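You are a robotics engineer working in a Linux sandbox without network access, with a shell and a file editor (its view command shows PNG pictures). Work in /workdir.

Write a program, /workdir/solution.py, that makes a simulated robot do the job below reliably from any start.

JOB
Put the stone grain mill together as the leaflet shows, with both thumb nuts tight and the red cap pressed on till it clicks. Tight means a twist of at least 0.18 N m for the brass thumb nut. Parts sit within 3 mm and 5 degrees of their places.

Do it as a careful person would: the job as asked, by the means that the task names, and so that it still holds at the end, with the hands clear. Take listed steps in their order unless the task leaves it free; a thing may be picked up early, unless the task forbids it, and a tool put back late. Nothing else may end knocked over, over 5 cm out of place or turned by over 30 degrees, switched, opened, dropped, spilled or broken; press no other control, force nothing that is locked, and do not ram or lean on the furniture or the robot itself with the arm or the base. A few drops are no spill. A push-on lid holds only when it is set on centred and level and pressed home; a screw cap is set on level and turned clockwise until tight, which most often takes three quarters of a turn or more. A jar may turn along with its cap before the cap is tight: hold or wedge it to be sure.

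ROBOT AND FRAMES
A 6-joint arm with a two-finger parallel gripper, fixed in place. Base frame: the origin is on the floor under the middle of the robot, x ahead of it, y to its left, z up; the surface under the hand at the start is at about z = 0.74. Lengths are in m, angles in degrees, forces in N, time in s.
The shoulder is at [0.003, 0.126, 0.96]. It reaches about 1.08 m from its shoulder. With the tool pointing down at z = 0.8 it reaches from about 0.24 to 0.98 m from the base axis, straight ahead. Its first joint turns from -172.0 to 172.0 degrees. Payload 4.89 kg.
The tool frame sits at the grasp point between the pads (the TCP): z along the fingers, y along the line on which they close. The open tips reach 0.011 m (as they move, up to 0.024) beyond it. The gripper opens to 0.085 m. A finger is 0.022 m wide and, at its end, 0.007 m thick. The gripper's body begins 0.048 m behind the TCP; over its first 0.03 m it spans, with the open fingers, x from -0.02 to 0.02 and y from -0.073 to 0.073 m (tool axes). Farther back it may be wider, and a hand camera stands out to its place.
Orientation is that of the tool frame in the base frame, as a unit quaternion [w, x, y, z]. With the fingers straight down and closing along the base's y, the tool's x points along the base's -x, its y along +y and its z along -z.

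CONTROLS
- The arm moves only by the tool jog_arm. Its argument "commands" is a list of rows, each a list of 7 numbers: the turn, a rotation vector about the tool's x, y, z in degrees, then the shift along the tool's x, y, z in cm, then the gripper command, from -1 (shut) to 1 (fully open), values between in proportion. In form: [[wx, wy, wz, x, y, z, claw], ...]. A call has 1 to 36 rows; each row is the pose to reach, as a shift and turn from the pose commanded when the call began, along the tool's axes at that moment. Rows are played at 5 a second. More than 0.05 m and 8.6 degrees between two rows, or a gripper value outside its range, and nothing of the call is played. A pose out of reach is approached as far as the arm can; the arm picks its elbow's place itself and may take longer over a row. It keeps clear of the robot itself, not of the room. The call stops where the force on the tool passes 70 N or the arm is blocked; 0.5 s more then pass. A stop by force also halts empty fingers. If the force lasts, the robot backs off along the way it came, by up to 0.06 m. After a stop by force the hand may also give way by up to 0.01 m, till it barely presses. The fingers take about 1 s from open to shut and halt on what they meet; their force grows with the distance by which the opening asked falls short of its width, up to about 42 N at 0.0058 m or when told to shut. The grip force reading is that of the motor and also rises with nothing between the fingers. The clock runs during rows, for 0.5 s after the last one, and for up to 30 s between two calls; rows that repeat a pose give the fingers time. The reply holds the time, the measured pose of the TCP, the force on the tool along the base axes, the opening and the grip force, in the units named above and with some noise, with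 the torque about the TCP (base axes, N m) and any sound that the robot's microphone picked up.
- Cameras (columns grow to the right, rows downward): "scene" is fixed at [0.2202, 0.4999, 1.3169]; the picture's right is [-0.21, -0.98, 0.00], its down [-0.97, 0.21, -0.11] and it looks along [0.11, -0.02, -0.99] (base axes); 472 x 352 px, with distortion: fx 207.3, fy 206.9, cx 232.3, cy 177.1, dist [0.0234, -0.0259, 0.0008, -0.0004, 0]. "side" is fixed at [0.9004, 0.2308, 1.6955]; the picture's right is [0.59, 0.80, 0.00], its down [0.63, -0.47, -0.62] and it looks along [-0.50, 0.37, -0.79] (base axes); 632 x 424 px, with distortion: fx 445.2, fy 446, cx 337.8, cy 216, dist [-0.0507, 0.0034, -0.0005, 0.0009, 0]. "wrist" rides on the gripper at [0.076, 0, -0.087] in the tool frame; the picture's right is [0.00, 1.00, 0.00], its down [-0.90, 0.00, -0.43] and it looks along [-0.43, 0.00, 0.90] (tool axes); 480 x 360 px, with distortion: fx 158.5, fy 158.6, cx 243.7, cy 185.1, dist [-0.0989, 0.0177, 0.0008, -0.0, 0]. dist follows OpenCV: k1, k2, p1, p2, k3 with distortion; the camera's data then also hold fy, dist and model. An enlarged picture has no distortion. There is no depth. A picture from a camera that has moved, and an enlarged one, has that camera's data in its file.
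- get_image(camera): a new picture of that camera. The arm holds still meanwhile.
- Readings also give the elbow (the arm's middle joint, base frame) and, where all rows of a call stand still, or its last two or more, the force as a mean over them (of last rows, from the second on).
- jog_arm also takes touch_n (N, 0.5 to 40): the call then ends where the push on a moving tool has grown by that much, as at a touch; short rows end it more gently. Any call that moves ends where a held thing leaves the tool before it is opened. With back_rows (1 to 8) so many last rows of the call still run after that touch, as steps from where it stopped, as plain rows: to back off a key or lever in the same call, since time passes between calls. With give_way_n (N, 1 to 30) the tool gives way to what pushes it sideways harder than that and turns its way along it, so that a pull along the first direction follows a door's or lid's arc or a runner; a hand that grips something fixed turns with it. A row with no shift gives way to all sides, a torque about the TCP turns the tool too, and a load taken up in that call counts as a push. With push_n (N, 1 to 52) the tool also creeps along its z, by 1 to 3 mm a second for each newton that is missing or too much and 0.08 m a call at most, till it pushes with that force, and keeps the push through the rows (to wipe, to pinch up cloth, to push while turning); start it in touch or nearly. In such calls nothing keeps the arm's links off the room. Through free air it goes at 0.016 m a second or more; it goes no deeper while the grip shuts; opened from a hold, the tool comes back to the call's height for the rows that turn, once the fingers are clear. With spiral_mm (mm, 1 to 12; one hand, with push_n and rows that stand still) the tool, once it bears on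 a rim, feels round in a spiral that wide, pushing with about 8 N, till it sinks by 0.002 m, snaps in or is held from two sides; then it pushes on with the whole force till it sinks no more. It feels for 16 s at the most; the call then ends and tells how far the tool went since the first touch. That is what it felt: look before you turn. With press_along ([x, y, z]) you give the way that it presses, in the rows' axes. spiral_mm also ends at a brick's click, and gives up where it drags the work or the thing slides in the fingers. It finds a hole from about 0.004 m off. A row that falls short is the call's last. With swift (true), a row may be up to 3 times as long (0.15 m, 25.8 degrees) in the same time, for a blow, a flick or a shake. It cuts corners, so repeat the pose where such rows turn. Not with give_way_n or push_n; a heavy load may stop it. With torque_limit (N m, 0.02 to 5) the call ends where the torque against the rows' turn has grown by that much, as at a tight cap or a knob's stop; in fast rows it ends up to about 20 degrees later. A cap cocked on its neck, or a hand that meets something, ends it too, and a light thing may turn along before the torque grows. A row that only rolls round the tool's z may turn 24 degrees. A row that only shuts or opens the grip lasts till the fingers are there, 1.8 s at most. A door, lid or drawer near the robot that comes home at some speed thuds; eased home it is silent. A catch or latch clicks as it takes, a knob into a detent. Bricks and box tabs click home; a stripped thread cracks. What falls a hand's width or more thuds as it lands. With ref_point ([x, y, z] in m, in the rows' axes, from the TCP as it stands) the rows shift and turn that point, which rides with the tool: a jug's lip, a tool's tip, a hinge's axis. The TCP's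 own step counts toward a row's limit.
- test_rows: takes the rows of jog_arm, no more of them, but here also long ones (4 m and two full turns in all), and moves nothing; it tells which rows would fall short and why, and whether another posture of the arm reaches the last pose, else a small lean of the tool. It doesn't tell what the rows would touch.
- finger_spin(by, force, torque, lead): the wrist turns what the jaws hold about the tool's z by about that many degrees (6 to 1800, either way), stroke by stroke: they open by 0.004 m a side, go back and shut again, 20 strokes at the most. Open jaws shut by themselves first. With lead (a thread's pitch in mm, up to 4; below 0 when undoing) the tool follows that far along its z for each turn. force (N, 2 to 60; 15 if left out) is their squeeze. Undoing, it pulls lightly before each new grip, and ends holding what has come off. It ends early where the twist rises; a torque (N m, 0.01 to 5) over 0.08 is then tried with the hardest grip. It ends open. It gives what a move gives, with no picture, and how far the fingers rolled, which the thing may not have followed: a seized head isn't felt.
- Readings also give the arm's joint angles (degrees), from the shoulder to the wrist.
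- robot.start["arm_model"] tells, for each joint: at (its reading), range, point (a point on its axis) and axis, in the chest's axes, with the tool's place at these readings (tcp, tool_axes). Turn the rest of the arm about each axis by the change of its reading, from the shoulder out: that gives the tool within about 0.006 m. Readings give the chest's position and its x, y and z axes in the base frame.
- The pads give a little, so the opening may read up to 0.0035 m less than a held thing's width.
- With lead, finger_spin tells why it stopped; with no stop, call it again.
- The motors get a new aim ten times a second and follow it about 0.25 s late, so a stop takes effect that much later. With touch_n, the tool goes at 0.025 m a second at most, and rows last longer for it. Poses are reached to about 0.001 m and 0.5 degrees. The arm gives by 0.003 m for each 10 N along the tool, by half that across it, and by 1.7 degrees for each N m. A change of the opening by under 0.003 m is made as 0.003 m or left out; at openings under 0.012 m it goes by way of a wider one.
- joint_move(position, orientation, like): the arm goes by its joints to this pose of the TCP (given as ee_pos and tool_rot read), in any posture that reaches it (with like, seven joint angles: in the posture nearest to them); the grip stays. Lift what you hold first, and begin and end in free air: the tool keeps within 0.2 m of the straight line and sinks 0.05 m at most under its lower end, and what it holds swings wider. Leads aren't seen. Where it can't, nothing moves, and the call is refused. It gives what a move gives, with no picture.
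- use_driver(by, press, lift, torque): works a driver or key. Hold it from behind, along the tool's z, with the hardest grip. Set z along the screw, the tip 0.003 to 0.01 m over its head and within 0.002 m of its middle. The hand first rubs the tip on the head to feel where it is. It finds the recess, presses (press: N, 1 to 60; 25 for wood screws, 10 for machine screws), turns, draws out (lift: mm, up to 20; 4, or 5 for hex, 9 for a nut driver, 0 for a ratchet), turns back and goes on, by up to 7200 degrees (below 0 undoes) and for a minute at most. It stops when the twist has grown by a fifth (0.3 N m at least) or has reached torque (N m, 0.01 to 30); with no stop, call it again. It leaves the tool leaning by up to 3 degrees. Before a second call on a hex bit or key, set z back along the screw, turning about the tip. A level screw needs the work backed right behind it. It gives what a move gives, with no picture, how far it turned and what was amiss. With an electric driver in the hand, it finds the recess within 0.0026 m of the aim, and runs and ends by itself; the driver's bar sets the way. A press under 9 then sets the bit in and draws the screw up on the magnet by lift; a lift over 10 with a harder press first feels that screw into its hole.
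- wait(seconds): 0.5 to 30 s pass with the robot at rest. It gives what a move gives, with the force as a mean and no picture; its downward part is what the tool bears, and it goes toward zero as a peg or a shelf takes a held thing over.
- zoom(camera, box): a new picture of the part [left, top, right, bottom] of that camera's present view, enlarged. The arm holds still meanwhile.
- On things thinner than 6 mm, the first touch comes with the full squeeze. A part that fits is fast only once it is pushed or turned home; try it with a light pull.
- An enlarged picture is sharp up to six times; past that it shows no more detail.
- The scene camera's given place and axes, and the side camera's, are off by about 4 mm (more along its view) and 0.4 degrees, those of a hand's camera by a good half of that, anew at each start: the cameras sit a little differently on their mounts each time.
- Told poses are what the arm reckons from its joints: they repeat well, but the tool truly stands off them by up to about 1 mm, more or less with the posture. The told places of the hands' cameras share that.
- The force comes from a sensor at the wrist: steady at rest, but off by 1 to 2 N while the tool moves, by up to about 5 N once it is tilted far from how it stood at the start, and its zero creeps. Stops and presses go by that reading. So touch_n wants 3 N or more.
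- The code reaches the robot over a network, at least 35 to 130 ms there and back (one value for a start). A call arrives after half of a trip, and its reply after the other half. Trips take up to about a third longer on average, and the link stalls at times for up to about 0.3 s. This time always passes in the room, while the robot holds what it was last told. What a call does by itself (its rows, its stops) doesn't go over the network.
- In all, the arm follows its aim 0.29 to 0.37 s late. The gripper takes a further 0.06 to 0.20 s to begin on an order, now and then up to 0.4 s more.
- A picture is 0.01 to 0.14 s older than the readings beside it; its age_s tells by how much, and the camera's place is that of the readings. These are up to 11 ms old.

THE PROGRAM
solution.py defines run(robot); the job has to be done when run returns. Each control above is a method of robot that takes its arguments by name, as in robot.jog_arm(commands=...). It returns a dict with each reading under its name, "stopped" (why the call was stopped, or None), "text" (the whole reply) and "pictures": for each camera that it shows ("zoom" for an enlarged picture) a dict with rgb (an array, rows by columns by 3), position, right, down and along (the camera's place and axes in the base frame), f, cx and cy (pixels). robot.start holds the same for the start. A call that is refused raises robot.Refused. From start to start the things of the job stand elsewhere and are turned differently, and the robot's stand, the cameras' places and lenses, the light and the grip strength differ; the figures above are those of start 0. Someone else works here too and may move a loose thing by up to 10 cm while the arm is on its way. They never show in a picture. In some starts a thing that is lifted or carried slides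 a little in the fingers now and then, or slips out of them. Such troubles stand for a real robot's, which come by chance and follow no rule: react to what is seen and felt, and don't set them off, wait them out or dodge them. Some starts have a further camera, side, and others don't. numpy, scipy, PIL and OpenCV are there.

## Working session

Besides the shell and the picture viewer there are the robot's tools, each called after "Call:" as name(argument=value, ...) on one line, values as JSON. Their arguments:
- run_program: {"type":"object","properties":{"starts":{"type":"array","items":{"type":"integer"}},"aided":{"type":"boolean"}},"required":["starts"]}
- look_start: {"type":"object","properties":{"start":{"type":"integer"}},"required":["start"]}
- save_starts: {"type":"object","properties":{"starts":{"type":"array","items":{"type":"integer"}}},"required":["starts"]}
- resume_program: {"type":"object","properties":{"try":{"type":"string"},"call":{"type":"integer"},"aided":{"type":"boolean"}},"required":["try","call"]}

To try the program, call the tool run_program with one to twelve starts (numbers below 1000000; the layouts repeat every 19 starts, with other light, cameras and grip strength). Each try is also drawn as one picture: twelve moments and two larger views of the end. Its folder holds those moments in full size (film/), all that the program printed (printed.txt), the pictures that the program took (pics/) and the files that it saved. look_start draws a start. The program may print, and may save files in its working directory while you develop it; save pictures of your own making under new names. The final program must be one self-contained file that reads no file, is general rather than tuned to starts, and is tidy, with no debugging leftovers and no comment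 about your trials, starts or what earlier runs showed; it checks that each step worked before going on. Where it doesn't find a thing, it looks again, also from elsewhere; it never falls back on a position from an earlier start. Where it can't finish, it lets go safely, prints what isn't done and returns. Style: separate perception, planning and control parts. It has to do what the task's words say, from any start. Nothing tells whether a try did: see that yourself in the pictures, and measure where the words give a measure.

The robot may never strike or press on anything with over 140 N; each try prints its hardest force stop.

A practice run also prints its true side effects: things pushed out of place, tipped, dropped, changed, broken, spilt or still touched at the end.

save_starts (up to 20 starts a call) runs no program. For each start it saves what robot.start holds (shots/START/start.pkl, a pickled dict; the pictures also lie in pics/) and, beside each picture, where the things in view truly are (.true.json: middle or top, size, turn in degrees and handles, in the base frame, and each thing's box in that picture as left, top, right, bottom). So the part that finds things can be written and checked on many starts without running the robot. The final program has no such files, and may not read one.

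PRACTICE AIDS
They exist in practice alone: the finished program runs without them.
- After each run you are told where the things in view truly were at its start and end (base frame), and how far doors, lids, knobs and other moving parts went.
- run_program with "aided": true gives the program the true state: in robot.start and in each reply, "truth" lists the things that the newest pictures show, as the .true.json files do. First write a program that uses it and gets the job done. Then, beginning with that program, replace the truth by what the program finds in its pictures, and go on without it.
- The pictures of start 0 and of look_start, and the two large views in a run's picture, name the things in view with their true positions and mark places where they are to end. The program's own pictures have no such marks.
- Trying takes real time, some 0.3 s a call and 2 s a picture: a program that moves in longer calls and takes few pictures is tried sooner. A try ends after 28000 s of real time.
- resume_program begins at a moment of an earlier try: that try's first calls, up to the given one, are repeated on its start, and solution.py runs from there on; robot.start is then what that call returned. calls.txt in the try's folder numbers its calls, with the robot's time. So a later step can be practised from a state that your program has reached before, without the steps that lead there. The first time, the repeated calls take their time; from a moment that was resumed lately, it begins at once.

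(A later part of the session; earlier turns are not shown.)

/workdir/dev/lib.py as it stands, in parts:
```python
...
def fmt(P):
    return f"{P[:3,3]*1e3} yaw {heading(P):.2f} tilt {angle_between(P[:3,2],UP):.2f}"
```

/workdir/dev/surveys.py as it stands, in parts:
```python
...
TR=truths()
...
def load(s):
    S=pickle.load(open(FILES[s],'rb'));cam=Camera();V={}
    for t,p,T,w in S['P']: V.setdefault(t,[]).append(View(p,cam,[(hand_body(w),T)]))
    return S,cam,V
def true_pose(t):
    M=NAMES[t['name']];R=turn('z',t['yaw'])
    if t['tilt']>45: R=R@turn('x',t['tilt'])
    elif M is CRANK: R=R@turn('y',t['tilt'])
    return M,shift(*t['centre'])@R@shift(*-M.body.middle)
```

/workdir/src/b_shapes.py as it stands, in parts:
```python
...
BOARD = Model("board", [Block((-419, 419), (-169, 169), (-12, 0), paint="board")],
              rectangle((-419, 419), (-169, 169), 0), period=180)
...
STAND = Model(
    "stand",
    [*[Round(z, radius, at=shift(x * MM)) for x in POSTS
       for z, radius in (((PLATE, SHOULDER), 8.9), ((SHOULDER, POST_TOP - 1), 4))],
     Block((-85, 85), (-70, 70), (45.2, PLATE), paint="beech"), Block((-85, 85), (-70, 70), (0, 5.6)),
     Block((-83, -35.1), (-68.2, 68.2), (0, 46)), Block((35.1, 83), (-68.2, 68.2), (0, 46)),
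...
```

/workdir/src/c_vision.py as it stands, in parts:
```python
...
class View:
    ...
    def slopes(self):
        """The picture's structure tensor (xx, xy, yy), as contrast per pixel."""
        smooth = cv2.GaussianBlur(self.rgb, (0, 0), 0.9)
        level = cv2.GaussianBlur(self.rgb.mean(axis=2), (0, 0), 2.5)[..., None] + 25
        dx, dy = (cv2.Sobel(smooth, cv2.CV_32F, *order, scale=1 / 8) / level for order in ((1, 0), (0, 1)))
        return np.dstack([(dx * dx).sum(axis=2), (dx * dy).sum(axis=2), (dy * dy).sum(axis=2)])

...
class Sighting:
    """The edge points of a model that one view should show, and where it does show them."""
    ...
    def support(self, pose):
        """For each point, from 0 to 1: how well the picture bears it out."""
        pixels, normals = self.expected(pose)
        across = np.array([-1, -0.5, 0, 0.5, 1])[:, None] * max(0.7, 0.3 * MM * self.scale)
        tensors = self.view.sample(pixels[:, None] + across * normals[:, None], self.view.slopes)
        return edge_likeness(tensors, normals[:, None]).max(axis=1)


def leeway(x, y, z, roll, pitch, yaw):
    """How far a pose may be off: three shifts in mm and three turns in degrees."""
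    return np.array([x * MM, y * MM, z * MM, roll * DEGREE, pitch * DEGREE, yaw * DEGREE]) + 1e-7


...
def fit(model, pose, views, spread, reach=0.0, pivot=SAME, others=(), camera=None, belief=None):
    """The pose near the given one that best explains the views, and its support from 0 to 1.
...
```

```bash
cd /workdir && cat src/c_vision.py src/d_search.py
```

```text
# ======================================================================================
# Perception: fitting a shape's edges to pictures
# ======================================================================================

class Camera:
    """What all views share: the camera's true place relative to its told place, and the colour of the board."""

    SPREAD = np.array([3 * MM] * 3 + [0.3 * DEGREE] * 3)

    def __init__(self):
        self.correction = SAME
        self.board_colour = np.array([200.0, 180.0, 140.0])


def camera_pose(picture):
    pose = shift(*picture["position"])
    pose[:3, :3] = Rotation.from_matrix(np.c_[picture["right"], picture["down"], picture["along"]]).as_matrix()
    return pose


class View:
    """One undistorted picture, the place it was taken from, and the (body, pose) pairs that the arm held before it."""

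    def __init__(self, picture, camera, blockers=()):
        self.told, self.camera, self.blockers = camera_pose(picture), camera, list(blockers)
        self.lens = np.array([[picture["f"], 0, picture["cx"]],
                              [0, picture.get("fy", picture["f"]), picture["cy"]], [0, 0, 1]])
        self.rgb = picture["rgb"].astype(np.float32)

    @property
    def pose(self):
        return self.told @ self.camera.correction

    @property
    def eye(self):
        return self.pose[:3, 3]

    @cached_property
    def slopes(self):
        """The picture's structure tensor (xx, xy, yy), as contrast per pixel."""
        smooth = cv2.GaussianBlur(self.rgb, (0, 0), 0.9)
        level = cv2.GaussianBlur(self.rgb.mean(axis=2), (0, 0), 2.5)[..., None] + 25
        dx, dy = (cv2.Sobel(smooth, cv2.CV_32F, *order, scale=1 / 8) / level for order in ((1, 0), (0, 1)))
        return np.dstack([(dx * dx).sum(axis=2), (dx * dy).sum(axis=2), (dy * dy).sum(axis=2)])

    @property
    def tints(self):
        """Brightness, redness and yellowness of each pixel, as logarithms relative to the board."""
        levels = np.log((cv2.GaussianBlur(self.rgb, (0, 0), 1.2) + 8) / (self.camera.board_colour + 8))
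        return (levels @ np.array([[1 / 3, 1, 0], [1 / 3, -1, 1], [1 / 3, 0, -1]])).astype(np.float32)

    def pixels(self, points, pose=None):
        local = carry(inv(self.pose if pose is None else pose), points) @ self.lens.T
        return local[..., :2] / np.maximum(local[..., 2:], 1e-3)

    def scale(self, point):
        """Pixels to the metre at a point."""
        return self.lens[0, 0] / max(carry(inv(self.pose), point)[2], 0.02)

    def sample(self, pixels, image=None):
        flat = pixels.reshape(len(pixels), -1, 2).astype(np.float32)
        values = cv2.remap(self.rgb if image is None else image, flat, None, cv2.INTER_LINEAR,
                           borderMode=cv2.BORDER_REPLICATE)
        return values.reshape(*pixels.shape[:-1], -1)

    def shows(self, points, blockers=()):
        """Which points are in the picture and not hidden."""
        pixels = self.pixels(points)
        shown = ((pixels >= 3) & (pixels < np.array(self.rgb.shape[1::-1]) - 4)).all(axis=-1)
        for body, pose in [*blockers, *self.blockers]:
            if shown.any():
                back = inv(pose)
                shown[shown] = ~body.hides(carry(back, points[shown]), carry(back, self.eye))
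        return shown


def edge_likeness(tensor, normal):
    """From 0 to 1: how plainly a structure tensor shows an edge with the given normal."""
    x, y = normal[..., 0], normal[..., 1]
    across = tensor[..., 0] * x * x + 2 * tensor[..., 1] * x * y + tensor[..., 2] * y * y
    contrast = np.sqrt(np.maximum(across - 3 * (tensor[..., 0] + tensor[..., 2] - across), 0))
    return contrast / (contrast + 0.05)


class Sighting:
    """The edge points of a model that one view should show, and where it does show them."""

    def __init__(self, view, model, pose, others=()):
        points, tangents = model.edges_from(carry(inv(pose), view.eye))
        shown = view.shows(carry(pose, points), [(model.body, pose), *others])
        self.view, self.points, self.tangents = view, points[shown], tangents[shown]
        self.found = self.normals = self.weights = None
        self.scale = view.scale(carry(pose, self.points.mean(axis=0) if shown.any() else model.body.middle))

    def __len__(self):
        return len(self.points)

    def expected(self, pose):
        pixels = self.view.pixels(carry(pose, self.points))
        along = unit(self.view.pixels(carry(pose, self.points + 0.1 * MM * self.tangents)) - pixels)
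        return pixels, np.c_[-along[:, 1], along[:, 0]]

    def slide(self, pose, reach):
        """Match the outline as a whole, moved about the picture by up to `reach` metres."""
        pixels, normals = self.expected(pose)
        span = reach * self.scale
        moves = grid(*[spaced(-span, span, max(1.0, span / 24))] * 2)
        some = slice(None, None, len(self) // 250 + 1)
        tensors = self.view.sample(pixels[some, None] + moves, self.view.slopes)
        scores = edge_likeness(tensors, normals[some, None]).mean(axis=0)
        best = moves[np.argmax(scores * (1 - 0.15 * np.sum(moves ** 2, axis=1) / span ** 2))]
        self.found, self.normals, self.weights = pixels + best, normals, np.ones(len(self))

    def seek(self, pose, span):
        """Match each point with the plainest edge within about `span` pixels across it."""
        pixels, normals = self.expected(pose)
        across = np.arange(-np.ceil(span) - 4, np.ceil(span) + 4.1, 0.5)
        width = np.clip(0.5 * MM * self.scale, 1, 3)
        along = np.linspace(-width, width, 5)[:, None, None] * np.c_[normals[:, 1], -normals[:, 0]]
        lines = pixels[:, None] + across[:, None] * normals[:, None]
        profiles = np.mean([self.view.sample(lines + offset[:, None]) for offset in along], axis=0)
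        contrast = norm(gaussian_filter1d(profiles, 1.6, axis=1, order=1), axis=2) * 2
        contrast /= profiles.mean(axis=(1, 2))[:, None] + 25
        peaks = (contrast >= np.roll(contrast, 1, 1)) & (contrast > np.roll(contrast, -1, 1))
        peaks &= np.abs(across) < span + 1.5
        best = np.argmax(peaks * np.sqrt(contrast) * np.exp(-0.5 * (across / span) ** 2), axis=1)
        rows = np.arange(len(self))
        left, middle, right = (contrast[rows, np.clip(best + k, 0, len(across) - 1)] for k in (-1, 0, 1))
        offsets = across[best] + 0.25 * (right - left) / np.maximum(2 * middle - left - right, 1e-9)
        self.weights = peaks[rows, best] * middle ** 2 / (middle ** 2 + 0.04 ** 2)
        self.found, self.normals = pixels + np.where(self.weights > 0, offsets, 0)[:, None] * normals, normals

    def misses(self, pose, seen_from=None):
        return np.sum((self.view.pixels(carry(pose, self.points), seen_from) - self.found) * self.normals, axis=1)

    def common_errors(self):
        """How the misses change with errors that the whole outline shares: two small shifts and a swelling."""
        offsets = self.found - self.found.mean(axis=0)
        swelling = np.sum(offsets * self.normals, axis=1) / norm(offsets, axis=1).mean()
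        return np.vstack([0.08 * self.normals.T, 0.15 * swelling]) * MM * self.scale

    def support(self, pose):
        """For each point, from 0 to 1: how well the picture bears it out."""
        pixels, normals = self.expected(pose)
        across = np.array([-1, -0.5, 0, 0.5, 1])[:, None] * max(0.7, 0.3 * MM * self.scale)
        tensors = self.view.sample(pixels[:, None] + across * normals[:, None], self.view.slopes)
        return edge_likeness(tensors, normals[:, None]).max(axis=1)


def leeway(x, y, z, roll, pitch, yaw):
    """How far a pose may be off: three shifts in mm and three turns in degrees."""
    return np.array([x * MM, y * MM, z * MM, roll * DEGREE, pitch * DEGREE, yaw * DEGREE]) + 1e-7


def adjust(sightings, pose, belief, spread, pivot, tolerance, camera):
    """Weighted least squares for a pose, and for the camera's correction if a camera is given."""
    probes = [nudge(step) for step in np.eye(6) * 1e-5]
    spread = np.r_[spread, camera.SPREAD] if camera else spread
    for _ in range(3):
        frame = pose @ pivot
        strayed = step_between(belief @ pivot, frame)
        if camera:
            strayed = np.r_[strayed, step_between(SAME, camera.correction)]
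        matrix, vector = np.diag(spread ** -2.0), -strayed / spread ** 2
        for sighting in sightings:
            misses = sighting.misses(pose)
            moved = [sighting.misses(frame @ probe @ inv(pivot)) for probe in probes]
            if camera:
                moved += [sighting.misses(pose, sighting.view.pose @ probe) for probe in probes]
            slopes, common = (np.array(moved) - misses) / 1e-5, sighting.common_errors()
            weights = sighting.weights / (1 + (misses / tolerance) ** 2) ** 2 * min(1, 60 / len(sighting)) / 0.5 ** 2
            shared = np.linalg.solve((common * weights) @ common.T + np.eye(3), common * weights)
            gains = slopes * weights - (slopes * weights) @ common.T @ shared
            matrix += gains @ slopes.T
            vector -= gains @ misses
        step = np.linalg.solve(matrix, vector)
        pose = frame @ nudge(step[:6]) @ inv(pivot)
        if camera:
            camera.correction = camera.correction @ nudge(step[6:])
    return pose


def fit(model, pose, views, spread, reach=0.0, pivot=SAME, others=(), camera=None, belief=None):
    """The pose near the given one that best explains the views, and its support from 0 to 1.

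    The pose strays from the belief (by default the given pose) by about `spread`, in the frame `pivot` of the model.
    The outline is first sought within `reach` metres. `others` are (body, pose) pairs that may hide it.
    The support is NaN where the views show too little of the model.
    """
    belief = pose if belief is None else belief

    def sight():
        return [seen for seen in (Sighting(view, model, pose, others) for view in views) if len(seen) >= 12]

    if reach:
        sightings = sight()
        for sighting in sightings:
            sighting.slide(pose, reach)
        pose = adjust(sightings, pose, belief, spread, pivot, 50.0, camera)
    sightings = sight()
    if not sightings:
        return pose, np.nan
    for span in (4.0, 3.0, 2.0, 1.5, 1.5):
        for sighting in sightings:
            sighting.seek(pose, span)
        pose = adjust(sightings, pose, belief, spread, pivot, span, camera)
    return pose, float(np.concatenate([sighting.support(pose) for sighting in sightings]).mean())


# ======================================================================================
# Perception: searching pictures for shapes that rest on level ground
# ======================================================================================

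# Middle and spread of brightness, redness and yellowness, as in View.tints.
PAINTS = {
}


def paint_likeness(tints, paint):
    middle, spread = np.array(PAINTS[paint], np.float32)
    return 1 / (1 + (np.sum(((tints - middle) / spread) ** 2, axis=-1) / 6) ** 2)


@lru_cache(maxsize=None)
def outline_from_above(model, rest):
    """Points and directions of the edges that show from above when a model lies in one of its rests."""
    pose = model.rests[rest]
    points, tangents = model.edges_from(carry(inv(pose), 10 * UP))
    eyes = carry(inv(pose), np.array([[1, 0, 3], [0, 1, 3], [-1, 0, 3], [0, -1, 3]]))
    tangents = tangents @ pose[:3, :3].T
    shown = (np.sum([model.body.hides(points, eye) for eye in eyes], axis=0) <= 1) & (np.abs(tangents[:, 2]) < 0.9)
    some = np.flatnonzero(shown)[::shown.sum() // 100 + 1]
    return carry(pose, points[some]), np.arctan2(tangents[some, 1], tangents[some, 0])


@lru_cache(maxsize=None)
def paints_from_above(model, rest):
    """(paint, point) pairs on the faces that show from above when a model lies in one of its rests."""
    pose, dabs = model.rests[rest], []
    up = pose[2, :3]
    for solid in model.body.solids:
        if solid.paint in PAINTS:
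            points = solid.skin(max(1.5 * MM, model.body.radius / 30))
            points = points[~model.body.hides(points, 10 * up) & (solid.distance(points + MM * up) > 0.5 * MM)]
            for aside in np.vstack([pose[:2, :3], -pose[:2, :3]]) * 1.2 * MM:
                points = points[solid.crosses(points + aside + 0.01 * up, points + aside - 0.01 * up, 0)]
            some = np.random.default_rng(0).permutation(carry(pose, points))[:20]
            dabs += [(solid.paint, point) for point in some]
    return dabs


class Evidence:
    """Maps, over one view, of edges that run in given level directions and of paints."""

    DIRECTIONS = 8

    def __init__(self, view, blur):
        self.view, self.maps, self.blur = view, {}, blur
        rows, columns = view.rgb.shape[:2]
        self.pixels = grid(np.arange(columns), np.arange(rows)).reshape(rows, columns, 2).astype(np.float32)
        coarse = self.pixels[3::6, 3::6]
        rays = np.dstack([coarse, np.ones(coarse.shape[:2])]).reshape(-1, 3) @ inv(view.lens).T
        clear = view.shows(carry(view.pose, 0.25 * rays)).reshape(coarse.shape[:2]).astype(np.float32)
        self.maps["seen"] = cv2.resize(cv2.erode(clear, np.ones((3, 3))), (columns, rows))
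        self.tints = view.tints

    def __getitem__(self, key):
        if key not in self.maps:
            likeness = paint_likeness(self.tints, key) if key in PAINTS else self._edges(key)
            self.maps[key] = likeness.astype(np.float32) * self.maps["seen"]
        return self.maps[key]

    def _edges(self, direction):
        angle = direction * np.pi / self.DIRECTIONS
        vanishing = self.view.lens @ self.view.pose[:3, :3].T @ [np.cos(angle), np.sin(angle), 0]
        along = unit(vanishing[:2] - self.pixels * vanishing[2])
        likeness = edge_likeness(self.view.slopes, along[..., ::-1] * [-1, 1])
        return cv2.dilate(likeness.astype(np.float32), np.ones((self.blur, self.blur)))


class Mosaic:
    """The evidence of several views, laid over each other on level grids above a patch of ground."""

    def __init__(self, views, low, high, ground, cell=2 * MM):
        self.low, self.ground, self.cell, self.layers = np.array(low), ground, cell, {}
        self.size = np.ceil((np.array(high) - low) / cell).astype(int)
        blurs = [cell * view.lens[0, 0] / (view.eye[2] - ground) for view in views]
        self.evidence = [Evidence(view, 2 * max(1, round(blur / 2)) + 1) for view, blur in zip(views, blurs)]

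    def _total(self, key, level):
        corner = shift(*self.low, self.ground + 2 * self.cell * level)
        total = np.zeros(self.size[::-1], np.float32)
        for evidence in self.evidence:
            onto = evidence.view.lens @ (inv(evidence.view.pose) @ corner)[:3, [0, 1, 3]] * [self.cell, self.cell, 1]
            total += cv2.warpPerspective(evidence[key], onto, tuple(self.size), flags=cv2.WARP_INVERSE_MAP | 1)
        return total

    def _layer(self, key, height):
        level = round(height / (2 * self.cell))
        if ("seen", level) not in self.layers:
            self.layers["seen", level] = self._total("seen", level) + 0.3
        if (key, level) not in self.layers:
            self.layers[key, level] = (self._total(key, level) + 0.05) / self.layers["seen", level]
        return self.layers[key, level]

    def _mean(self, keys, points):
        """For each cell, the mean evidence at the points as they lie around it."""
        total = np.zeros(self.size[::-1], np.float32)
        for key, point in zip(keys, points):
            x, y = np.clip(np.round(point[:2] / self.cell).astype(int), 1 - self.size, self.size - 1)
            total[max(-y, 0):self.size[1] - max(y, 0), max(-x, 0):self.size[0] - max(x, 0)] += \
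                self._layer(key, point[2])[max(y, 0):self.size[1] + min(y, 0), max(x, 0):self.size[0] + min(x, 0)]
        return total / len(points) if len(points) else total + 1

    def likely_poses(self, model, rest, count, yaws=None):
        """The poses in which a model in one of its rests agrees best with the evidence."""
        points, angles = outline_from_above(model, rest)
        dabs = paints_from_above(model, rest)
        middle = points.mean(axis=0) * [1, 1, 0]
        period = model.period if np.allclose(np.abs(model.rests[rest][2, 2]), 1) else 360
        gap = min(1.8 * self.cell / norm((points - middle)[:, :2], axis=1).max() / DEGREE, 10)
        peaks = []
        for yaw in spaced(*(yaws or (0, period)), gap):
            pose = turn("z", yaw) @ shift(*-middle)
            directions = np.round((angles / np.pi + yaw / 180) * Evidence.DIRECTIONS).astype(int) % Evidence.DIRECTIONS
            scores = self._mean(directions, carry(pose, points))
            scores *= self._mean([paint for paint, _ in dabs], [carry(pose, point) for _, point in dabs]) + 0.1
            for _ in range(count):
                _, score, _, cell = cv2.minMaxLoc(scores)
                cv2.circle(scores, cell, 5, 0, -1)
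                peaks.append((score, shift(*self.low + self.cell * np.array(cell), self.ground) @ pose))
        poses = []
        for _, pose in sorted(peaks, key=lambda peak: -peak[0]):
            placed = carry(pose, points)
            twins = [other @ turn("z", angle) for other in poses for angle in range(0, 360, period or 360)]
            if all(norm(placed - carry(twin, points), axis=1).mean() > 6 * self.cell for twin in twins):
                poses.append(pose)
                if len(poses) == count:
                    break
        return [pose @ model.rests[rest] for pose in poses]
```

```bash
cd /workdir && cat src/f_kinematics.py src/h_arm.py dev/x5.py dev/lib.py dev/surveys.py dev/t_paint.py dev/build.sh
```

```text
# ======================================================================================
# Planning: the arm's joints and what the arm has to keep clear of
# ======================================================================================

class Kinematics:
    """The arm's joints: the base turn, three parallel joints, and the two joints of the wrist."""

    COMFORT = np.array([[-160, 160], [-80, 100], [14, 152], [45, 225], [25, 155], [-168, 168]])

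    def __init__(self, start):
        model = start["arm_model"]
        used = [0, 1, 3, 4, 5, 6]
        points, axes = np.array(model["point"])[used], np.array(model["axis"])[used]
        self.root = points[0] + np.array(start["chest position"])
        self.upper, self.fore = norm(np.cross(np.diff(points[1:4], axis=0), axes[1]), axis=1)
        self.wrist = abs((points[5] - points[4]) @ axes[4])
        self.aside = (points[4] - points[0]) @ axes[1]
        self.tool = (np.array(model["tcp"]) - points[4]) @ axes[5]

    @staticmethod
    def _axes(base):
        zero = np.zeros_like(base)
        return np.stack([np.cos(base), np.sin(base), zero], -1), np.stack([-np.sin(base), np.cos(base), zero], -1)

    def chain(self, joints):
        """Tool poses, and points along the forearm and wrist, for rows of joint angles."""
        base, lift, elbow, pitch, swing, roll = np.transpose(joints) * DEGREE
        out, side = self._axes(base)

        def leaning(angle):
            return np.sin(angle)[:, None] * out + np.cos(angle)[:, None] * UP

        links = [self.root + self.upper * leaning(lift) + share * self.fore * leaning(lift + elbow)
                 for share in np.linspace(0, 1, 7)]
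        links += [links[-1] + share * self.aside * side for share in (0.5, 1, 1.2)]
        link = leaning(lift + elbow - pitch + np.pi / 2)
        links += [links[-2] + share * self.wrist * link for share in (0.5, 1)]
        z = np.cos(swing)[:, None] * side + np.sin(swing)[:, None] * leaning(lift + elbow - pitch + np.pi)
        x = -np.cos(roll)[:, None] * link - np.sin(roll)[:, None] * np.cross(z, link)
        poses = np.tile(SAME, (len(base), 1, 1))
        poses[:, :3] = np.stack([x, np.cross(z, x), z, links[-1] + self.tool * z], -1)
        return poses, np.stack(links, 1)

    def solve(self, poses):
        """Joint angles (elbow up) for a stack of tool poses; NaN where out of reach."""
        poses = np.asarray(poses)
        x, z = poses[:, :3, 0], poses[:, :3, 2]
        centre = poses[:, :3, 3] - self.tool * z - self.root
        with np.errstate(invalid="ignore"):
            base = np.arctan2(centre[:, 1], centre[:, 0]) - np.arcsin(self.aside / norm(centre[:, :2], axis=1))
            out, side = self._axes(base)
            swing = np.arccos(np.sum(z * side, axis=1))
            slope = np.pi / 2 - np.arctan2(np.sum(z * out, axis=1), -z[:, 2])
            link = np.sin(slope)[:, None] * out + np.cos(slope)[:, None] * UP
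            centre = centre - self.wrist * link
            ahead, above = np.sum(centre * out, axis=1), centre[:, 2]
            squares = ahead ** 2 + above ** 2 - self.upper ** 2 - self.fore ** 2
            elbow = np.arccos(squares / (2 * self.upper * self.fore))
        lift = np.arctan2(ahead, above) - np.arctan2(self.fore * np.sin(elbow), self.upper + self.fore * np.cos(elbow))
        roll = np.arctan2(-np.sum(x * np.cross(z, link), axis=1), -np.sum(x * link, axis=1))
        return np.stack([base, lift, elbow, lift + elbow + np.pi / 2 - slope, swing, roll], -1) / DEGREE

    def strain(self, joints):
        """A cost for each row of joint angles: small in the middle of their ranges, infinite outside."""
        slack = np.minimum(joints - self.COMFORT[:, 0], self.COMFORT[:, 1] - joints)
        cost = 0.5 * np.sum(np.maximum(1 - slack / 20, 0) ** 2, axis=1)
        return np.where((slack >= 0).all(axis=1), cost, np.inf)

    def sweep(self, first, last):
        """Tool poses, close enough to be rows of a move, as the joints turn evenly from one pose to another."""
        ends = self.solve([first, last])
        count = int(np.abs(ends[1] - ends[0]).max() / 7) + 1
        while True:
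            poses = self.chain(np.linspace(*ends, count + 1))[0]
            steps = np.array([step_between(*pair) for pair in zip(poses, poses[1:])])
            excess = max(norm(steps[:, :3], axis=1).max() / 0.04, norm(steps[:, 3:], axis=1).max() / (7.5 * DEGREE))
            if excess <= 1:
                return list(poses[1:])
            count = int(count * excess) + 1


class Room:
    """Obstacles, as (body, pose) pairs."""

    AMPLE = 0.01

    def __init__(self, obstacles):
        self.obstacles = list(obstacles)
        self.backs = [inv(pose) for _, pose in self.obstacles]

    def gaps(self, points, margins):
        """For each set of points and each obstacle: how far they stay beyond their margins, up to AMPLE."""
        gaps = np.full((len(points), len(self.obstacles)), self.AMPLE)
        matters = np.max(margins) + self.AMPLE
        middles = (points.min(axis=1) + points.max(axis=1)) / 2
        radii = norm(points - middles[:, None], axis=2).max(axis=1) + matters
        for index, ((body, _), back) in enumerate(zip(self.obstacles, self.backs)):
            near = body.distance(carry(back, middles), matters=0) < radii
            if near.any():
                distances = body.distance(carry(back, points[near]), matters)
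                gaps[near, index] = np.minimum((distances - margins).min(axis=1), self.AMPLE)
        return gaps


@lru_cache(maxsize=60)
def hand_probes(body):
    """Points on the hand, denser towards the fingertips, and the margin that each has to keep."""
    fine, coarse = body.skin(4 * MM), body.skin(12 * MM)
    points = np.vstack([fine[fine[:, 2] > -10 * MM], coarse[coarse[:, 2] <= -10 * MM]])
    return points, 0.6 * MM + 0.06 * np.minimum(body.high[2] - points[:, 2] - 10 * MM, 0.15).clip(0)


# ======================================================================================
# Control: the arm and its camera
# ======================================================================================

class Arm:
    """Follows poses. It keeps the latest readings, the pose last commanded and the opening last asked."""

    def __init__(self, robot):
        self.robot, self.reading = robot, robot.start
        self.aim, self.opening = self.pose, OPEN
        self.lens = robot.start["pictures"]["wrist"]
        self.mount = inv(self.pose) @ camera_pose(self.lens)

    @property
    def pose(self):
        pose = shift(*self.reading["ee_pos"])
        pose[:3, :3] = Rotation.from_quat(np.roll(self.reading["tool_rot"], -1)).as_matrix()
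        return pose

    @property
    def width(self):
        return self.reading["grip_width"]

    @property
    def force(self):
        return np.array(self.reading.get("mean force", self.reading["ft_force"]))

    def _row(self, pose):
        step = step_between(self.aim, pose)
        return [*(step[3:] / DEGREE).tolist(), *(step[:3] * 100).tolist(), float(2 * self.opening / OPEN - 1)]

    def follow(self, poses, rest=2, **guard):
        """Move through the poses and rest there for some rows; False if the move was stopped on the way."""
        for first in range(0, len(poses), 36 - rest):
            rows = poses[first:first + 36 - rest]
            rows += rows[-1:] * (rest if first + len(rows) == len(poses) else 0)
            self.reading = self.robot.jog_arm(commands=[self._row(pose) for pose in rows], **guard)
            if self.reading["stopped"]:
                self.aim = self.pose
                return False
            self.aim = rows[-1]
        return True

    def glide(self, goal, gap=0.03, **options):
        """Move straight to the goal, as seen from where the hand truly is."""
        self.aim = self.pose
        return self.follow(straight(self.aim, goal, gap), **options)

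    def set_opening(self, opening):
        self.opening = float(np.clip(opening, 0, OPEN))
        self.follow([self.aim], rest=4)

    def picture(self, point, radius):
        """An enlarged picture from the hand's camera that takes in a ball around the point."""
        x, y, depth = carry(inv(self.pose @ self.mount), point)
        half = max(radius / max(depth, 0.03), 0.19) * np.array([4 / 3, 1])
        corners = np.array([x, y]) / max(depth, 0.03) + [-half, half]
        squares = np.minimum(np.sum(corners ** 2, axis=1, keepdims=True), 4)
        corners *= 1 + self.lens["dist"][0] * squares + self.lens["dist"][1] * squares ** 2
        low, high = corners * self.lens["f"] + [self.lens["cx"], self.lens["cy"]]
        size = np.array(self.lens["rgb"].shape[1::-1])
        span = np.minimum(high - low, size)
        low = np.clip(low, 0, size - span)
        return self.robot.zoom(camera="wrist", box=np.r_[low, low + span].astype(int).tolist())["pictures"]["zoom"]


import pickle
def viewpoint(K,target,distance,way,down):
    outward=unit((target-K.root)*[1,1,0])
    for pull in (0,.15,.3,.5,.75,1.1):
        z=unit(way+pull*outward)
        for roll in (0,20,-20,45,-45,90,-90):
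            y=unit(np.cross(z,-down));P=SAME.copy();P[:3,:3]=np.c_[np.cross(y,z),y,z];P=P@turn('z',roll)@turn('y',9)
            P[:3,3]=target-z*distance/-z[2]-P[:3,:3]@CAMERA_IN_HAND
            if np.isfinite(K.strain(K.solve([P]))[0]): return P
def run(robot):
    a=Arm(robot);K=Kinematics(robot.start);cam=Camera();out={'truth':robot.start['truth'],'P':[]}
    def go(P):
        a.aim=a.pose;a.follow(K.sweep(a.pose,P),rest=3)
    TR=list(robot.start['truth'])
    def shot(pt,r,tag):
        TR.extend(a.reading.get('truth',[]))
        p=a.picture(pt,r);out['P'].append((tag,p,a.pose,a.width));return View(p,cam,[(hand_body(a.width),a.pose)])
    a.glide(shift(z=.06)@a.pose,rest=0)
    o=unit((a.pose[:3,3]-K.root)*[1,1,0]);V=[]
    for ang in (35,0,-35):
        d=turn('z',ang)[:3,:3]@o;t=K.root*[1,1,0]+d*.62+[0,0,.75]
        go(viewpoint(K,t,.55,-UP,d));V.append(shot(t,1,'wide'))
    t=K.root+o*.5
    m=Mosaic(V,t[:2]-1,t[:2]+1,.75,cell=.006)
    c=[fit(BOARD,P,V,leeway(10,10,3,0,0,3),reach=.01) for P in m.likely_poses(BOARD,0,3)]
    B,sup=max(c,key=lambda x:x[1])
    if B[:3,1]@(B[:3,3]-K.root)<0: B=B@turn('z',180)
    print(B[:3,3],heading(B),[x[1] for x in c])
    sp=[x for x in out['truth'] if 'spindle' in x['name'] and 'steel' in x['name']]
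    if abs(heading(B))>3 or sup<.5: pickle.dump(out,open('survey.pkl','wb'));return
    out['B']=B
    for x in (-.3,-.1,.1,.3):
        t=carry(B,np.array([x,-.05,0]));go(viewpoint(K,t,.4,-UP,B[:3,1]));shot(t,.21,'survey')
    for x in (.27,0,-.27):
        t=carry(B,np.array([x,.13,0]));go(viewpoint(K,t,.45,-UP,B[:3,1]));shot(t,.28,'back')
    s=np.array([x for x in TR if 'stand' in x['name']][0]['centre']);s[2]=.83;o=unit((s-K.root)*[1,1,0])
    for yaw,lean in ((-130,0),(-65,.35),(0,-.35),(65,.35),(130,0)):
        d=turn('z',yaw)[:3,:3]@o;P=viewpoint(K,s,.3,unit(-UP-lean*d),d)
        if P is not None: go(P);shot(s,.115,'cal')
    pickle.dump(out,open('survey.pkl','wb'))
import pickle,sys,glob,time
sys.path.insert(0,'/workdir/dev');from sheet import *
for f in sorted(glob.glob('/workdir/src/*.py')): exec(compile(open(f).read(),f,'exec'))
np.set_printoptions(precision=2,suppress=True,linewidth=200)
def overlay(view,items,k=2,crop=None):
    im=cv2.resize(view.rgb.astype('u1'),None,fx=k,fy=k,interpolation=cv2.INTER_CUBIC);A=[]
    for model,pose in items:
        s=Sighting(view,model,pose)
        if not len(s): continue
        px=s.expected(pose)[0];A.append(px)
        for p in px: cv2.circle(im,(int((p[0]+.5)*k*16-8),int((p[1]+.5)*k*16-8)),12,(0,255,255),-1,cv2.LINE_AA,4)
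    if crop and A:
        A=np.vstack(A);lo=np.maximum((A.min(0)-crop)*k,0).astype(int);hi=((A.max(0)+crop)*k).astype(int);im=im[lo[1]:hi[1],lo[0]:hi[0]]
    return im
def fmt(P):
    return f"{P[:3,3]*1e3} yaw {heading(P):.2f} tilt {angle_between(P[:3,2],UP):.2f}"
exec(open('/workdir/dev/lib.py').read())
from truths import truths
TR=truths()
NAMES={'beech mill stand':STAND,'bronze bush':BUSH,'flat-sided bed stone':BED,'steel spindle':SPINDLE,'white spacer ring':RING,'round runner stone':RUNNER,'beech casing':CASING,'copper hopper':HOPPER,'dark bridge bar':BRIDGE,'black crank':CRANK,'flour catcher':DRAWER,'black sleeve':SLEEVE,'brass thumb nut':NUT,'red spindle cap':CAP}
FILES={int(f.split('start')[1].split('/')[0])%19:f for f in sorted(glob.glob('/workdir/runs/01[012]_start*/survey.pkl'))}
def load(s):
    S=pickle.load(open(FILES[s],'rb'));cam=Camera();V={}
    for t,p,T,w in S['P']: V.setdefault(t,[]).append(View(p,cam,[(hand_body(w),T)]))
    return S,cam,V
def true_pose(t):
    M=NAMES[t['name']];R=turn('z',t['yaw'])
    if t['tilt']>45: R=R@turn('x',t['tilt'])
    elif M is CRANK: R=R@turn('y',t['tilt'])
    return M,shift(*t['centre'])@R@shift(*-M.body.middle)
exec(open('/workdir/dev/surveys.py').read())
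for k in 'board paper beech brass bronze stone steel white copper black walnut red'.split(): PAINTS[k]=((0,0,0),(1,1,1))
stats={};cal={}
for s in range(19):
    S,cam,V=load(s);T=[true_pose(t) for t in TR[s]];st=[P for M,P in T if M is STAND][0]
    P,sup=fit(STAND,st,V['cal'],leeway(5,5,5,.1,.1,2),reach=.006,camera=cam)
    P,sup=fit(STAND,P,V['cal']+V['survey']+V['back'],leeway(5,5,5,.1,.1,2),camera=cam)
    B,sb=fit(BOARD,S['B'],V['survey']+V['back'],leeway(10,10,10,0,0,3),reach=.01)
    pts=carry(B,np.c_[grid(spaced(-.4,.4,.02),spaced(-.15,.15,.02)),np.zeros(41*16)])
    cols=[v.sample(v.pixels(pts)[:,None])[v.shows(pts),0] for v in V['survey']+V['back']]
    cam.board_colour=np.median(np.vstack(cols),axis=0);cal[s]=(cam.correction,cam.board_colour,B,P)
    print(s,'stand err',(P[:3,3]-st[:3,3])*1e3,'sup %.2f'%sup,'cam',step_between(SAME,cam.correction)*[1e3,1e3,1e3,57,57,57],'board z %.1f'%(B[2,3]*1e3),cam.board_colour)
    for v in V['survey']+V['back']:
        tin=v.tints
        for M,Q in T+[(BOARD,B)]:
            if M is CRANK and Q[2,2]<.5: continue
            for paint,p in paints_from_above(M,0):
                X=carry(Q,p[None])
                if v.shows(X)[0]: stats.setdefault((paint,M.name),[]).append(v.sample(v.pixels(X)[:,None],tin)[0,0])
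pickle.dump(cal,open('dev/cal_all.pkl','wb'))
for k,x in sorted(stats.items()):
    x=np.array(x);q=np.percentile(x,[5,50,95],axis=0);print(k,len(x),'med',q[1],'lo',q[0],'hi',q[2])
#!/bin/bash
# usage: build.sh [extra dev files...]
cd /workdir; cat src/*.py "$@" > solution.py; python3 -c "import ast;ast.parse(open('solution.py').read())"; wc -l solution.py
```

View /workdir/start0/pics/000_side.png

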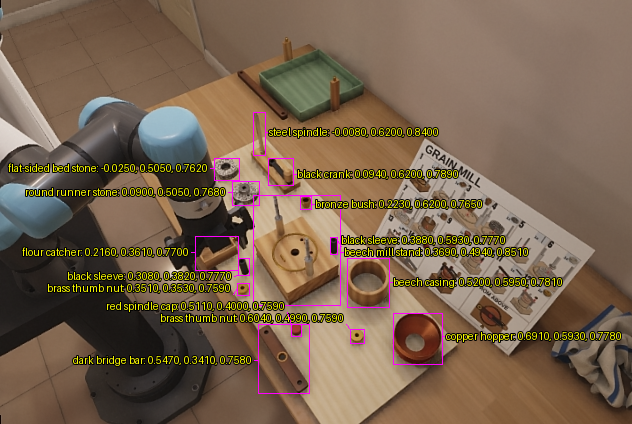

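```bash
cd /workdir && git add -A . >/dev/null 2>&1; cat .gitignore 2>/dev/null; git status --short | wc -l; cat dev/sheet.py dev/truths.py; head -30 all_truth.txt; ls runs/004_start0/ runs/004_start0/pics | head -40
```

```text
0
import cv2,numpy as np
def sheet(ims,name,cols=4,size=(480,360),labels=None):
    o=[]
    for i,im in enumerate(ims):
        s=min(size[0]/im.shape[1],size[1]/im.shape[0])
        a=cv2.resize(np.ascontiguousarray(im),None,fx=s,fy=s,interpolation=cv2.INTER_CUBIC if s>1 else cv2.INTER_AREA)
        if a.ndim==2: a=cv2.cvtColor(a,cv2.COLOR_GRAY2RGB)
        b=np.zeros((size[1],size[0],3),'u1');b[:a.shape[0],:a.shape[1]]=a[:size[1],:size[0]]
        if labels: cv2.putText(b,str(labels[i]),(3,14),0,0.45,(0,255,255),1,cv2.LINE_AA)
        o.append(b)
    while len(o)%cols:o.append(o[0]*0)
    cv2.imwrite(name,np.vstack([np.hstack(o[i:i+cols]) for i in range(0,len(o),cols)])[:,:,::-1])
import re,ast,numpy as np
def truths():
    T={}
    for l in open('/workdir/all_truth.txt'):
        if l.startswith('START'): s=int(l.split()[1]);T[s]=[];continue
        m=re.match(r'\s+(.*?) (\[.*?\]) (\[.*?\]) (\S+) (\S+) (\[.*?\])',l)
        T[s].append(dict(name=m[1],centre=ast.literal_eval(m[2]),size=ast.literal_eval(m[3]),yaw=float(m[4]),tilt=float(m[5]),foot_top_z=ast.literal_eval(m[6])))
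    return T
START 0 [0.4307, 0.3146, 1.041] [-0.001, 0.0, 1.0, 0.0] [-0.0001, -0.0, 0.96] [24.3, -1.5, 0.0, 106.5, 105.0, 90.0, 24.3] ['scene', 'wrist', 'side'] [0.2202 0.4999 1.3169] [ 0.1082 -0.0233 -0.9939] (352, 472, 3) 207.3 (360, 480, 3) 158.5
    beech casing [0.52, 0.595, 0.781] [0.098, 0.098, 0.058] 0.0 0 [0.752, 0.81] {}
    beech mill stand [0.369, 0.494, 0.851] [0.17, 0.14, 0.198] 177.0 0 [0.752, 0.95] {}
    black crank [0.094, 0.62, 0.789] [0.113, 0.026, 0.07] 0.0 3 [0.752, 0.826] {}
    black sleeve [0.308, 0.382, 0.777] [0.018, 0.018, 0.05] 83.0 0 [0.752, 0.802] {}
    black sleeve [0.388, 0.593, 0.777] [0.018, 0.018, 0.05] 47.0 0 [0.752, 0.802] {}
    brass thumb nut [0.351, 0.353, 0.759] [0.028, 0.028, 0.015] 159.0 0 [0.752, 0.767] {}
    brass thumb nut [0.604, 0.499, 0.759] [0.028, 0.028, 0.015] 165.0 0 [0.752, 0.767] {}
    bronze bush [0.223, 0.62, 0.765] [0.028, 0.028, 0.026] -113.0 0 [0.752, 0.778] {}
    copper hopper [0.691, 0.593, 0.778] [0.1, 0.098, 0.052] -80.0 0 [0.752, 0.804] {}
    dark bridge bar [0.547, 0.341, 0.758] [0.166, 0.028, 0.012] 179.0 0 [0.752, 0.764] {}
    flat-sided bed stone [-0.025, 0.505, 0.762] [0.072, 0.06, 0.02] 0.0 0 [0.752, 0.772] {}
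    flour catcher [0.216, 0.361, 0.77] [0.068, 0.106, 0.036] 179.0 0 [0.752, 0.788] {}
    red spindle cap [0.511, 0.4, 0.759] [0.024, 0.024, 0.015] -58.0 0 [0.752, 0.767] {}
    round runner stone [0.09, 0.505, 0.768] [0.072, 0.072, 0.032] 0.0 0 [0.752, 0.784] {}
    steel spindle [-0.008, 0.62, 0.84] [0.014, 0.014, 0.168] 0.0 0 [0.756, 0.924] {}
    white spacer ring [0.017, 0.368, 0.756] [0.025, 0.025, 0.009] 167.0 0 [0.752, 0.761] {}
START 1 [0.1285, 0.5251, 1.0645] [0.0, 0.0, 1.0, 0.0] [0.0, 0.0, 0.9601] [67.9, 3.8, 0.0, 97.6, 101.4, 90.0, 68.0] ['scene', 'wrist', 'side'] [0.3998 0.5001 1.4769] [-0.1713  0.0694 -0.9828] (352, 472, 3) 209.1 (360, 480, 3) 158.5
    beech casing [0.62, 0.695, 0.781] [0.098, 0.098, 0.058] 0.0 0 [0.752, 0.81] {}
    beech mill stand [0.472, 0.671, 0.851] [0.17, 0.14, 0.198] -88.0 0 [0.752, 0.95] {}
    black crank [0.194, 0.72, 0.789] [0.113, 0.026, 0.07] 0.0 3 [0.752, 0.826] {}
    black sleeve [0.597, 0.486, 0.777] [0.018, 0.018, 0.05] 104.0 0 [0.752, 0.802] {}
    black sleeve [0.745, 0.488, 0.777] [0.018, 0.018, 0.05] -156.0 0 [0.752, 0.802] {}
    brass thumb nut [0.4, 0.465, 0.759] [0.028, 0.028, 0.015] 158.0 0 [0.752, 0.767] {}
    brass thumb nut [0.777, 0.532, 0.759] [0.028, 0.028, 0.015] -49.0 0 [0.752, 0.767] {}
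    bronze bush [0.311, 0.726, 0.765] [0.028, 0.028, 0.026] -136.0 0 [0.752, 0.778] {}
    copper hopper [0.756, 0.677, 0.778] [0.1, 0.098, 0.052] 71.0 0 [0.752, 0.804] {}
    dark bridge bar [0.69, 0.585, 0.758] [0.166, 0.028, 0.012] 0.0 0 [0.752, 0.764] {}
    flat-sided bed stone [0.075, 0.605, 0.762] [0.072, 0.06, 0.02] 0.0 0 [0.752, 0.772] {}
    flour catcher [0.288, 0.516, 0.77] [0.068, 0.106, 0.036] 0.0 0 [0.752, 0.788] {}
runs/004_start0/:
calls.txt
film
film.png
leaf.pkl
parts.pkl
pics
printed.txt
solution.py

runs/004_start0/pics:
000_scene.json
000_scene.png
000_side.json
000_side.png
000_wrist.json
000_wrist.png
002_zoom.json
002_zoom.png
003_zoom.json
003_zoom.png
004_zoom.json
004_zoom.png
005_zoom.json
005_zoom.png
006_zoom.json
006_zoom.png
007_zoom.json
007_zoom.png
008_zoom.json
008_zoom.png
009_zoom.json
009_zoom.png
010_zoom.json
010_zoom.png
011_zoom.json
011_zoom.png
012_zoom.json
012_zoom.png
013_zoom.jsonbash: git: command not found
```

```bash
cd /workdir && cat > dev/t_nan.py <<'EOF'
exec(open('/workdir/dev/surveys.py').read())
import warnings
for s in (1,2,7,15):
    S,cam,V=load(s);T=[true_pose(t) for t in TR[s]];st=[P for M,P in T if M is STAND][0]
    print(s,{k:len(v) for k,v in V.items()},fmt(st),[ (x['name'],x['centre']) for x in S['truth'] if 'stand' in x['name']])
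    for v in V['cal']: print('  ',len(Sighting(v,STAND,st)),v.eye,v.lens[0,0],np.isfinite(v.told).all())
    P,sup=fit(STAND,st,V['cal'],leeway(5,5,5,.1,.1,2),reach=.006,camera=cam);print(fmt(P),sup)
    P,sup=fit(STAND,P,V['cal']+V['survey']+V['back'],leeway(5,5,5,.1,.1,2),camera=cam);print(fmt(P),sup)
    B,sb=fit(BOARD,S['B'],V['survey']+V['back'],leeway(10,10,10,0,0,3),reach=.01);print(fmt(B),sb)
EOF
python3 dev/t_nan.py 2>&1 | head -70
```

```text
1 {'wide': 3, 'survey': 4, 'back': 3, 'cal': 5} [472.  671.  752.5] yaw -88.00 tilt 0.00 [('beech mill stand', [0.472, 0.671, 0.851])]
   592 [0.47 0.67 1.13] 437.4 True
   588 [0.58 0.66 1.13] 465.0 True
   607 [0.42 0.58 1.13] 465.3 True
   640 [0.41 0.76 1.13] 462.3 True
   624 [0.47 0.67 1.13] 440.6 True
[473.23 670.48 752.15] yaw -88.07 tilt 0.08 0.7266745300779701
[473.23 670.48 752.15] yaw -88.07 tilt 0.08 nan
[429.05 599.72 747.19] yaw -0.05 tilt 0.00 nan
2 {'wide': 3, 'survey': 4, 'back': 3, 'cal': 5} [330.  570.  752.5] yaw 0.00 tilt 0.00 [('beech mill stand', [0.33, 0.57, 0.851])]
   623 [0.33 0.57 1.13] 437.6 True
   576 [0.43 0.57 1.13] 465.6 True
   719 [0.29 0.48 1.13] 469.2 True
   610 [0.26 0.65 1.13] 465.6 True
   589 [0.33 0.57 1.13] 440.2 True
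[331.18 571.71 755.13] yaw 0.02 tilt 0.31 nan
[331.18 571.71 755.13] yaw 0.02 tilt 0.31 nan
[334.4  500.07 747.03] yaw -0.32 tilt 0.00 nan
7 {'wide': 3, 'survey': 4, 'back': 3, 'cal': 5} [282.  584.  752.5] yaw -172.00 tilt 0.00 [('beech mill stand', [0.282, 0.584, 0.851])]
   624 [0.28 0.58 1.13] 437.6 True
   579 [0.39 0.59 1.13] 462.3 True
   639 [0.25 0.49 1.13] 465.6 True
   677 [0.21 0.66 1.13] 465.3 True
   595 [0.28 0.58 1.13] 440.2 True
[283.09 583.89 751.78] yaw -171.71 tilt 0.04 0.6954845201892427
[283.09 583.89 751.78] yaw -171.71 tilt 0.04 nan
[332.76 453.43 749.63] yaw -0.05 tilt 0.00 nan
15 {'wide': 3, 'survey': 4, 'back': 3, 'cal': 5} [380.  620.  752.5] yaw 0.00 tilt 0.00 [('beech mill stand', [0.38, 0.62, 0.851])]
   624 [0.38 0.62 1.13] 440.0 True
   577 [0.48 0.62 1.13] 465.6 True
   718 [0.33 0.53 1.13] 465.8 True
   606 [0.32 0.7  1.13] 465.8 True
   588 [0.38 0.62 1.13] 440.2 True
[379.21 620.31 751.72] yaw 0.13 tilt 0.08 0.722496902347249
[379.21 620.31 751.72] yaw 0.13 tilt 0.08 nan
[384.   549.79 744.5 ] yaw 0.01 tilt 0.00 nan
```

```bash
cd /workdir && cat > dev/t_nan.py <<'EOF'
exec(open('/workdir/dev/surveys.py').read())
for s in (1,2):
    S,cam,V=load(s);T=[true_pose(t) for t in TR[s]];st=[P for M,P in T if M is STAND][0]
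    for k in V:
        for v in V[k]:
            print(s,k,np.isnan(v.slopes).sum(),v.slopes.min(),np.isfinite(v.rgb).all(), np.isnan(Sighting(v,STAND,st).support(st)).sum() if len(Sighting(v,STAND,st)) else None)
EOF
python3 dev/t_nan.py 2>&1 | head -70
```

```text
1 wide 0 -0.16430846 True 0
1 wide 0 -0.2592507 True 0
1 wide 0 -0.30096567 True 0
1 survey 0 -0.20314734 True 0
1 survey 0 -0.26460007 True 0
1 survey 0 -0.24378815 True 0
1 survey 0 -0.1445829 True 0
1 back 0 -0.2554175 True 0
1 back 0 -0.26582807 True 0
1 back 0 -0.20919119 True 0
1 cal 0 -0.21684498 True 0
1 cal 0 -0.1902053 True 0
1 cal 0 -0.22431499 True 0
1 cal 0 -0.25884616 True 0
1 cal 0 -0.19368458 True 0
2 wide 0 -0.18623179 True 0
2 wide 0 -0.21420214 True 0
2 wide 0 -0.27363193 True 0
2 survey 0 -0.18111865 True 0
2 survey 0 -0.20767187 True 0
2 survey 0 -0.20499915 True 0
2 survey 0 -0.21436678 True 0
2 back 0 -0.2743179 True 0
2 back 0 -0.1588486 True 0
2 back 0 -0.20306614 True 0
2 cal 0 -0.17627244 True 0
2 cal 0 -0.22988135 True 0
2 cal 0 -0.17399144 True 0
2 cal 0 -0.197236 True 0
2 cal 0 -0.19662715 True 0
```

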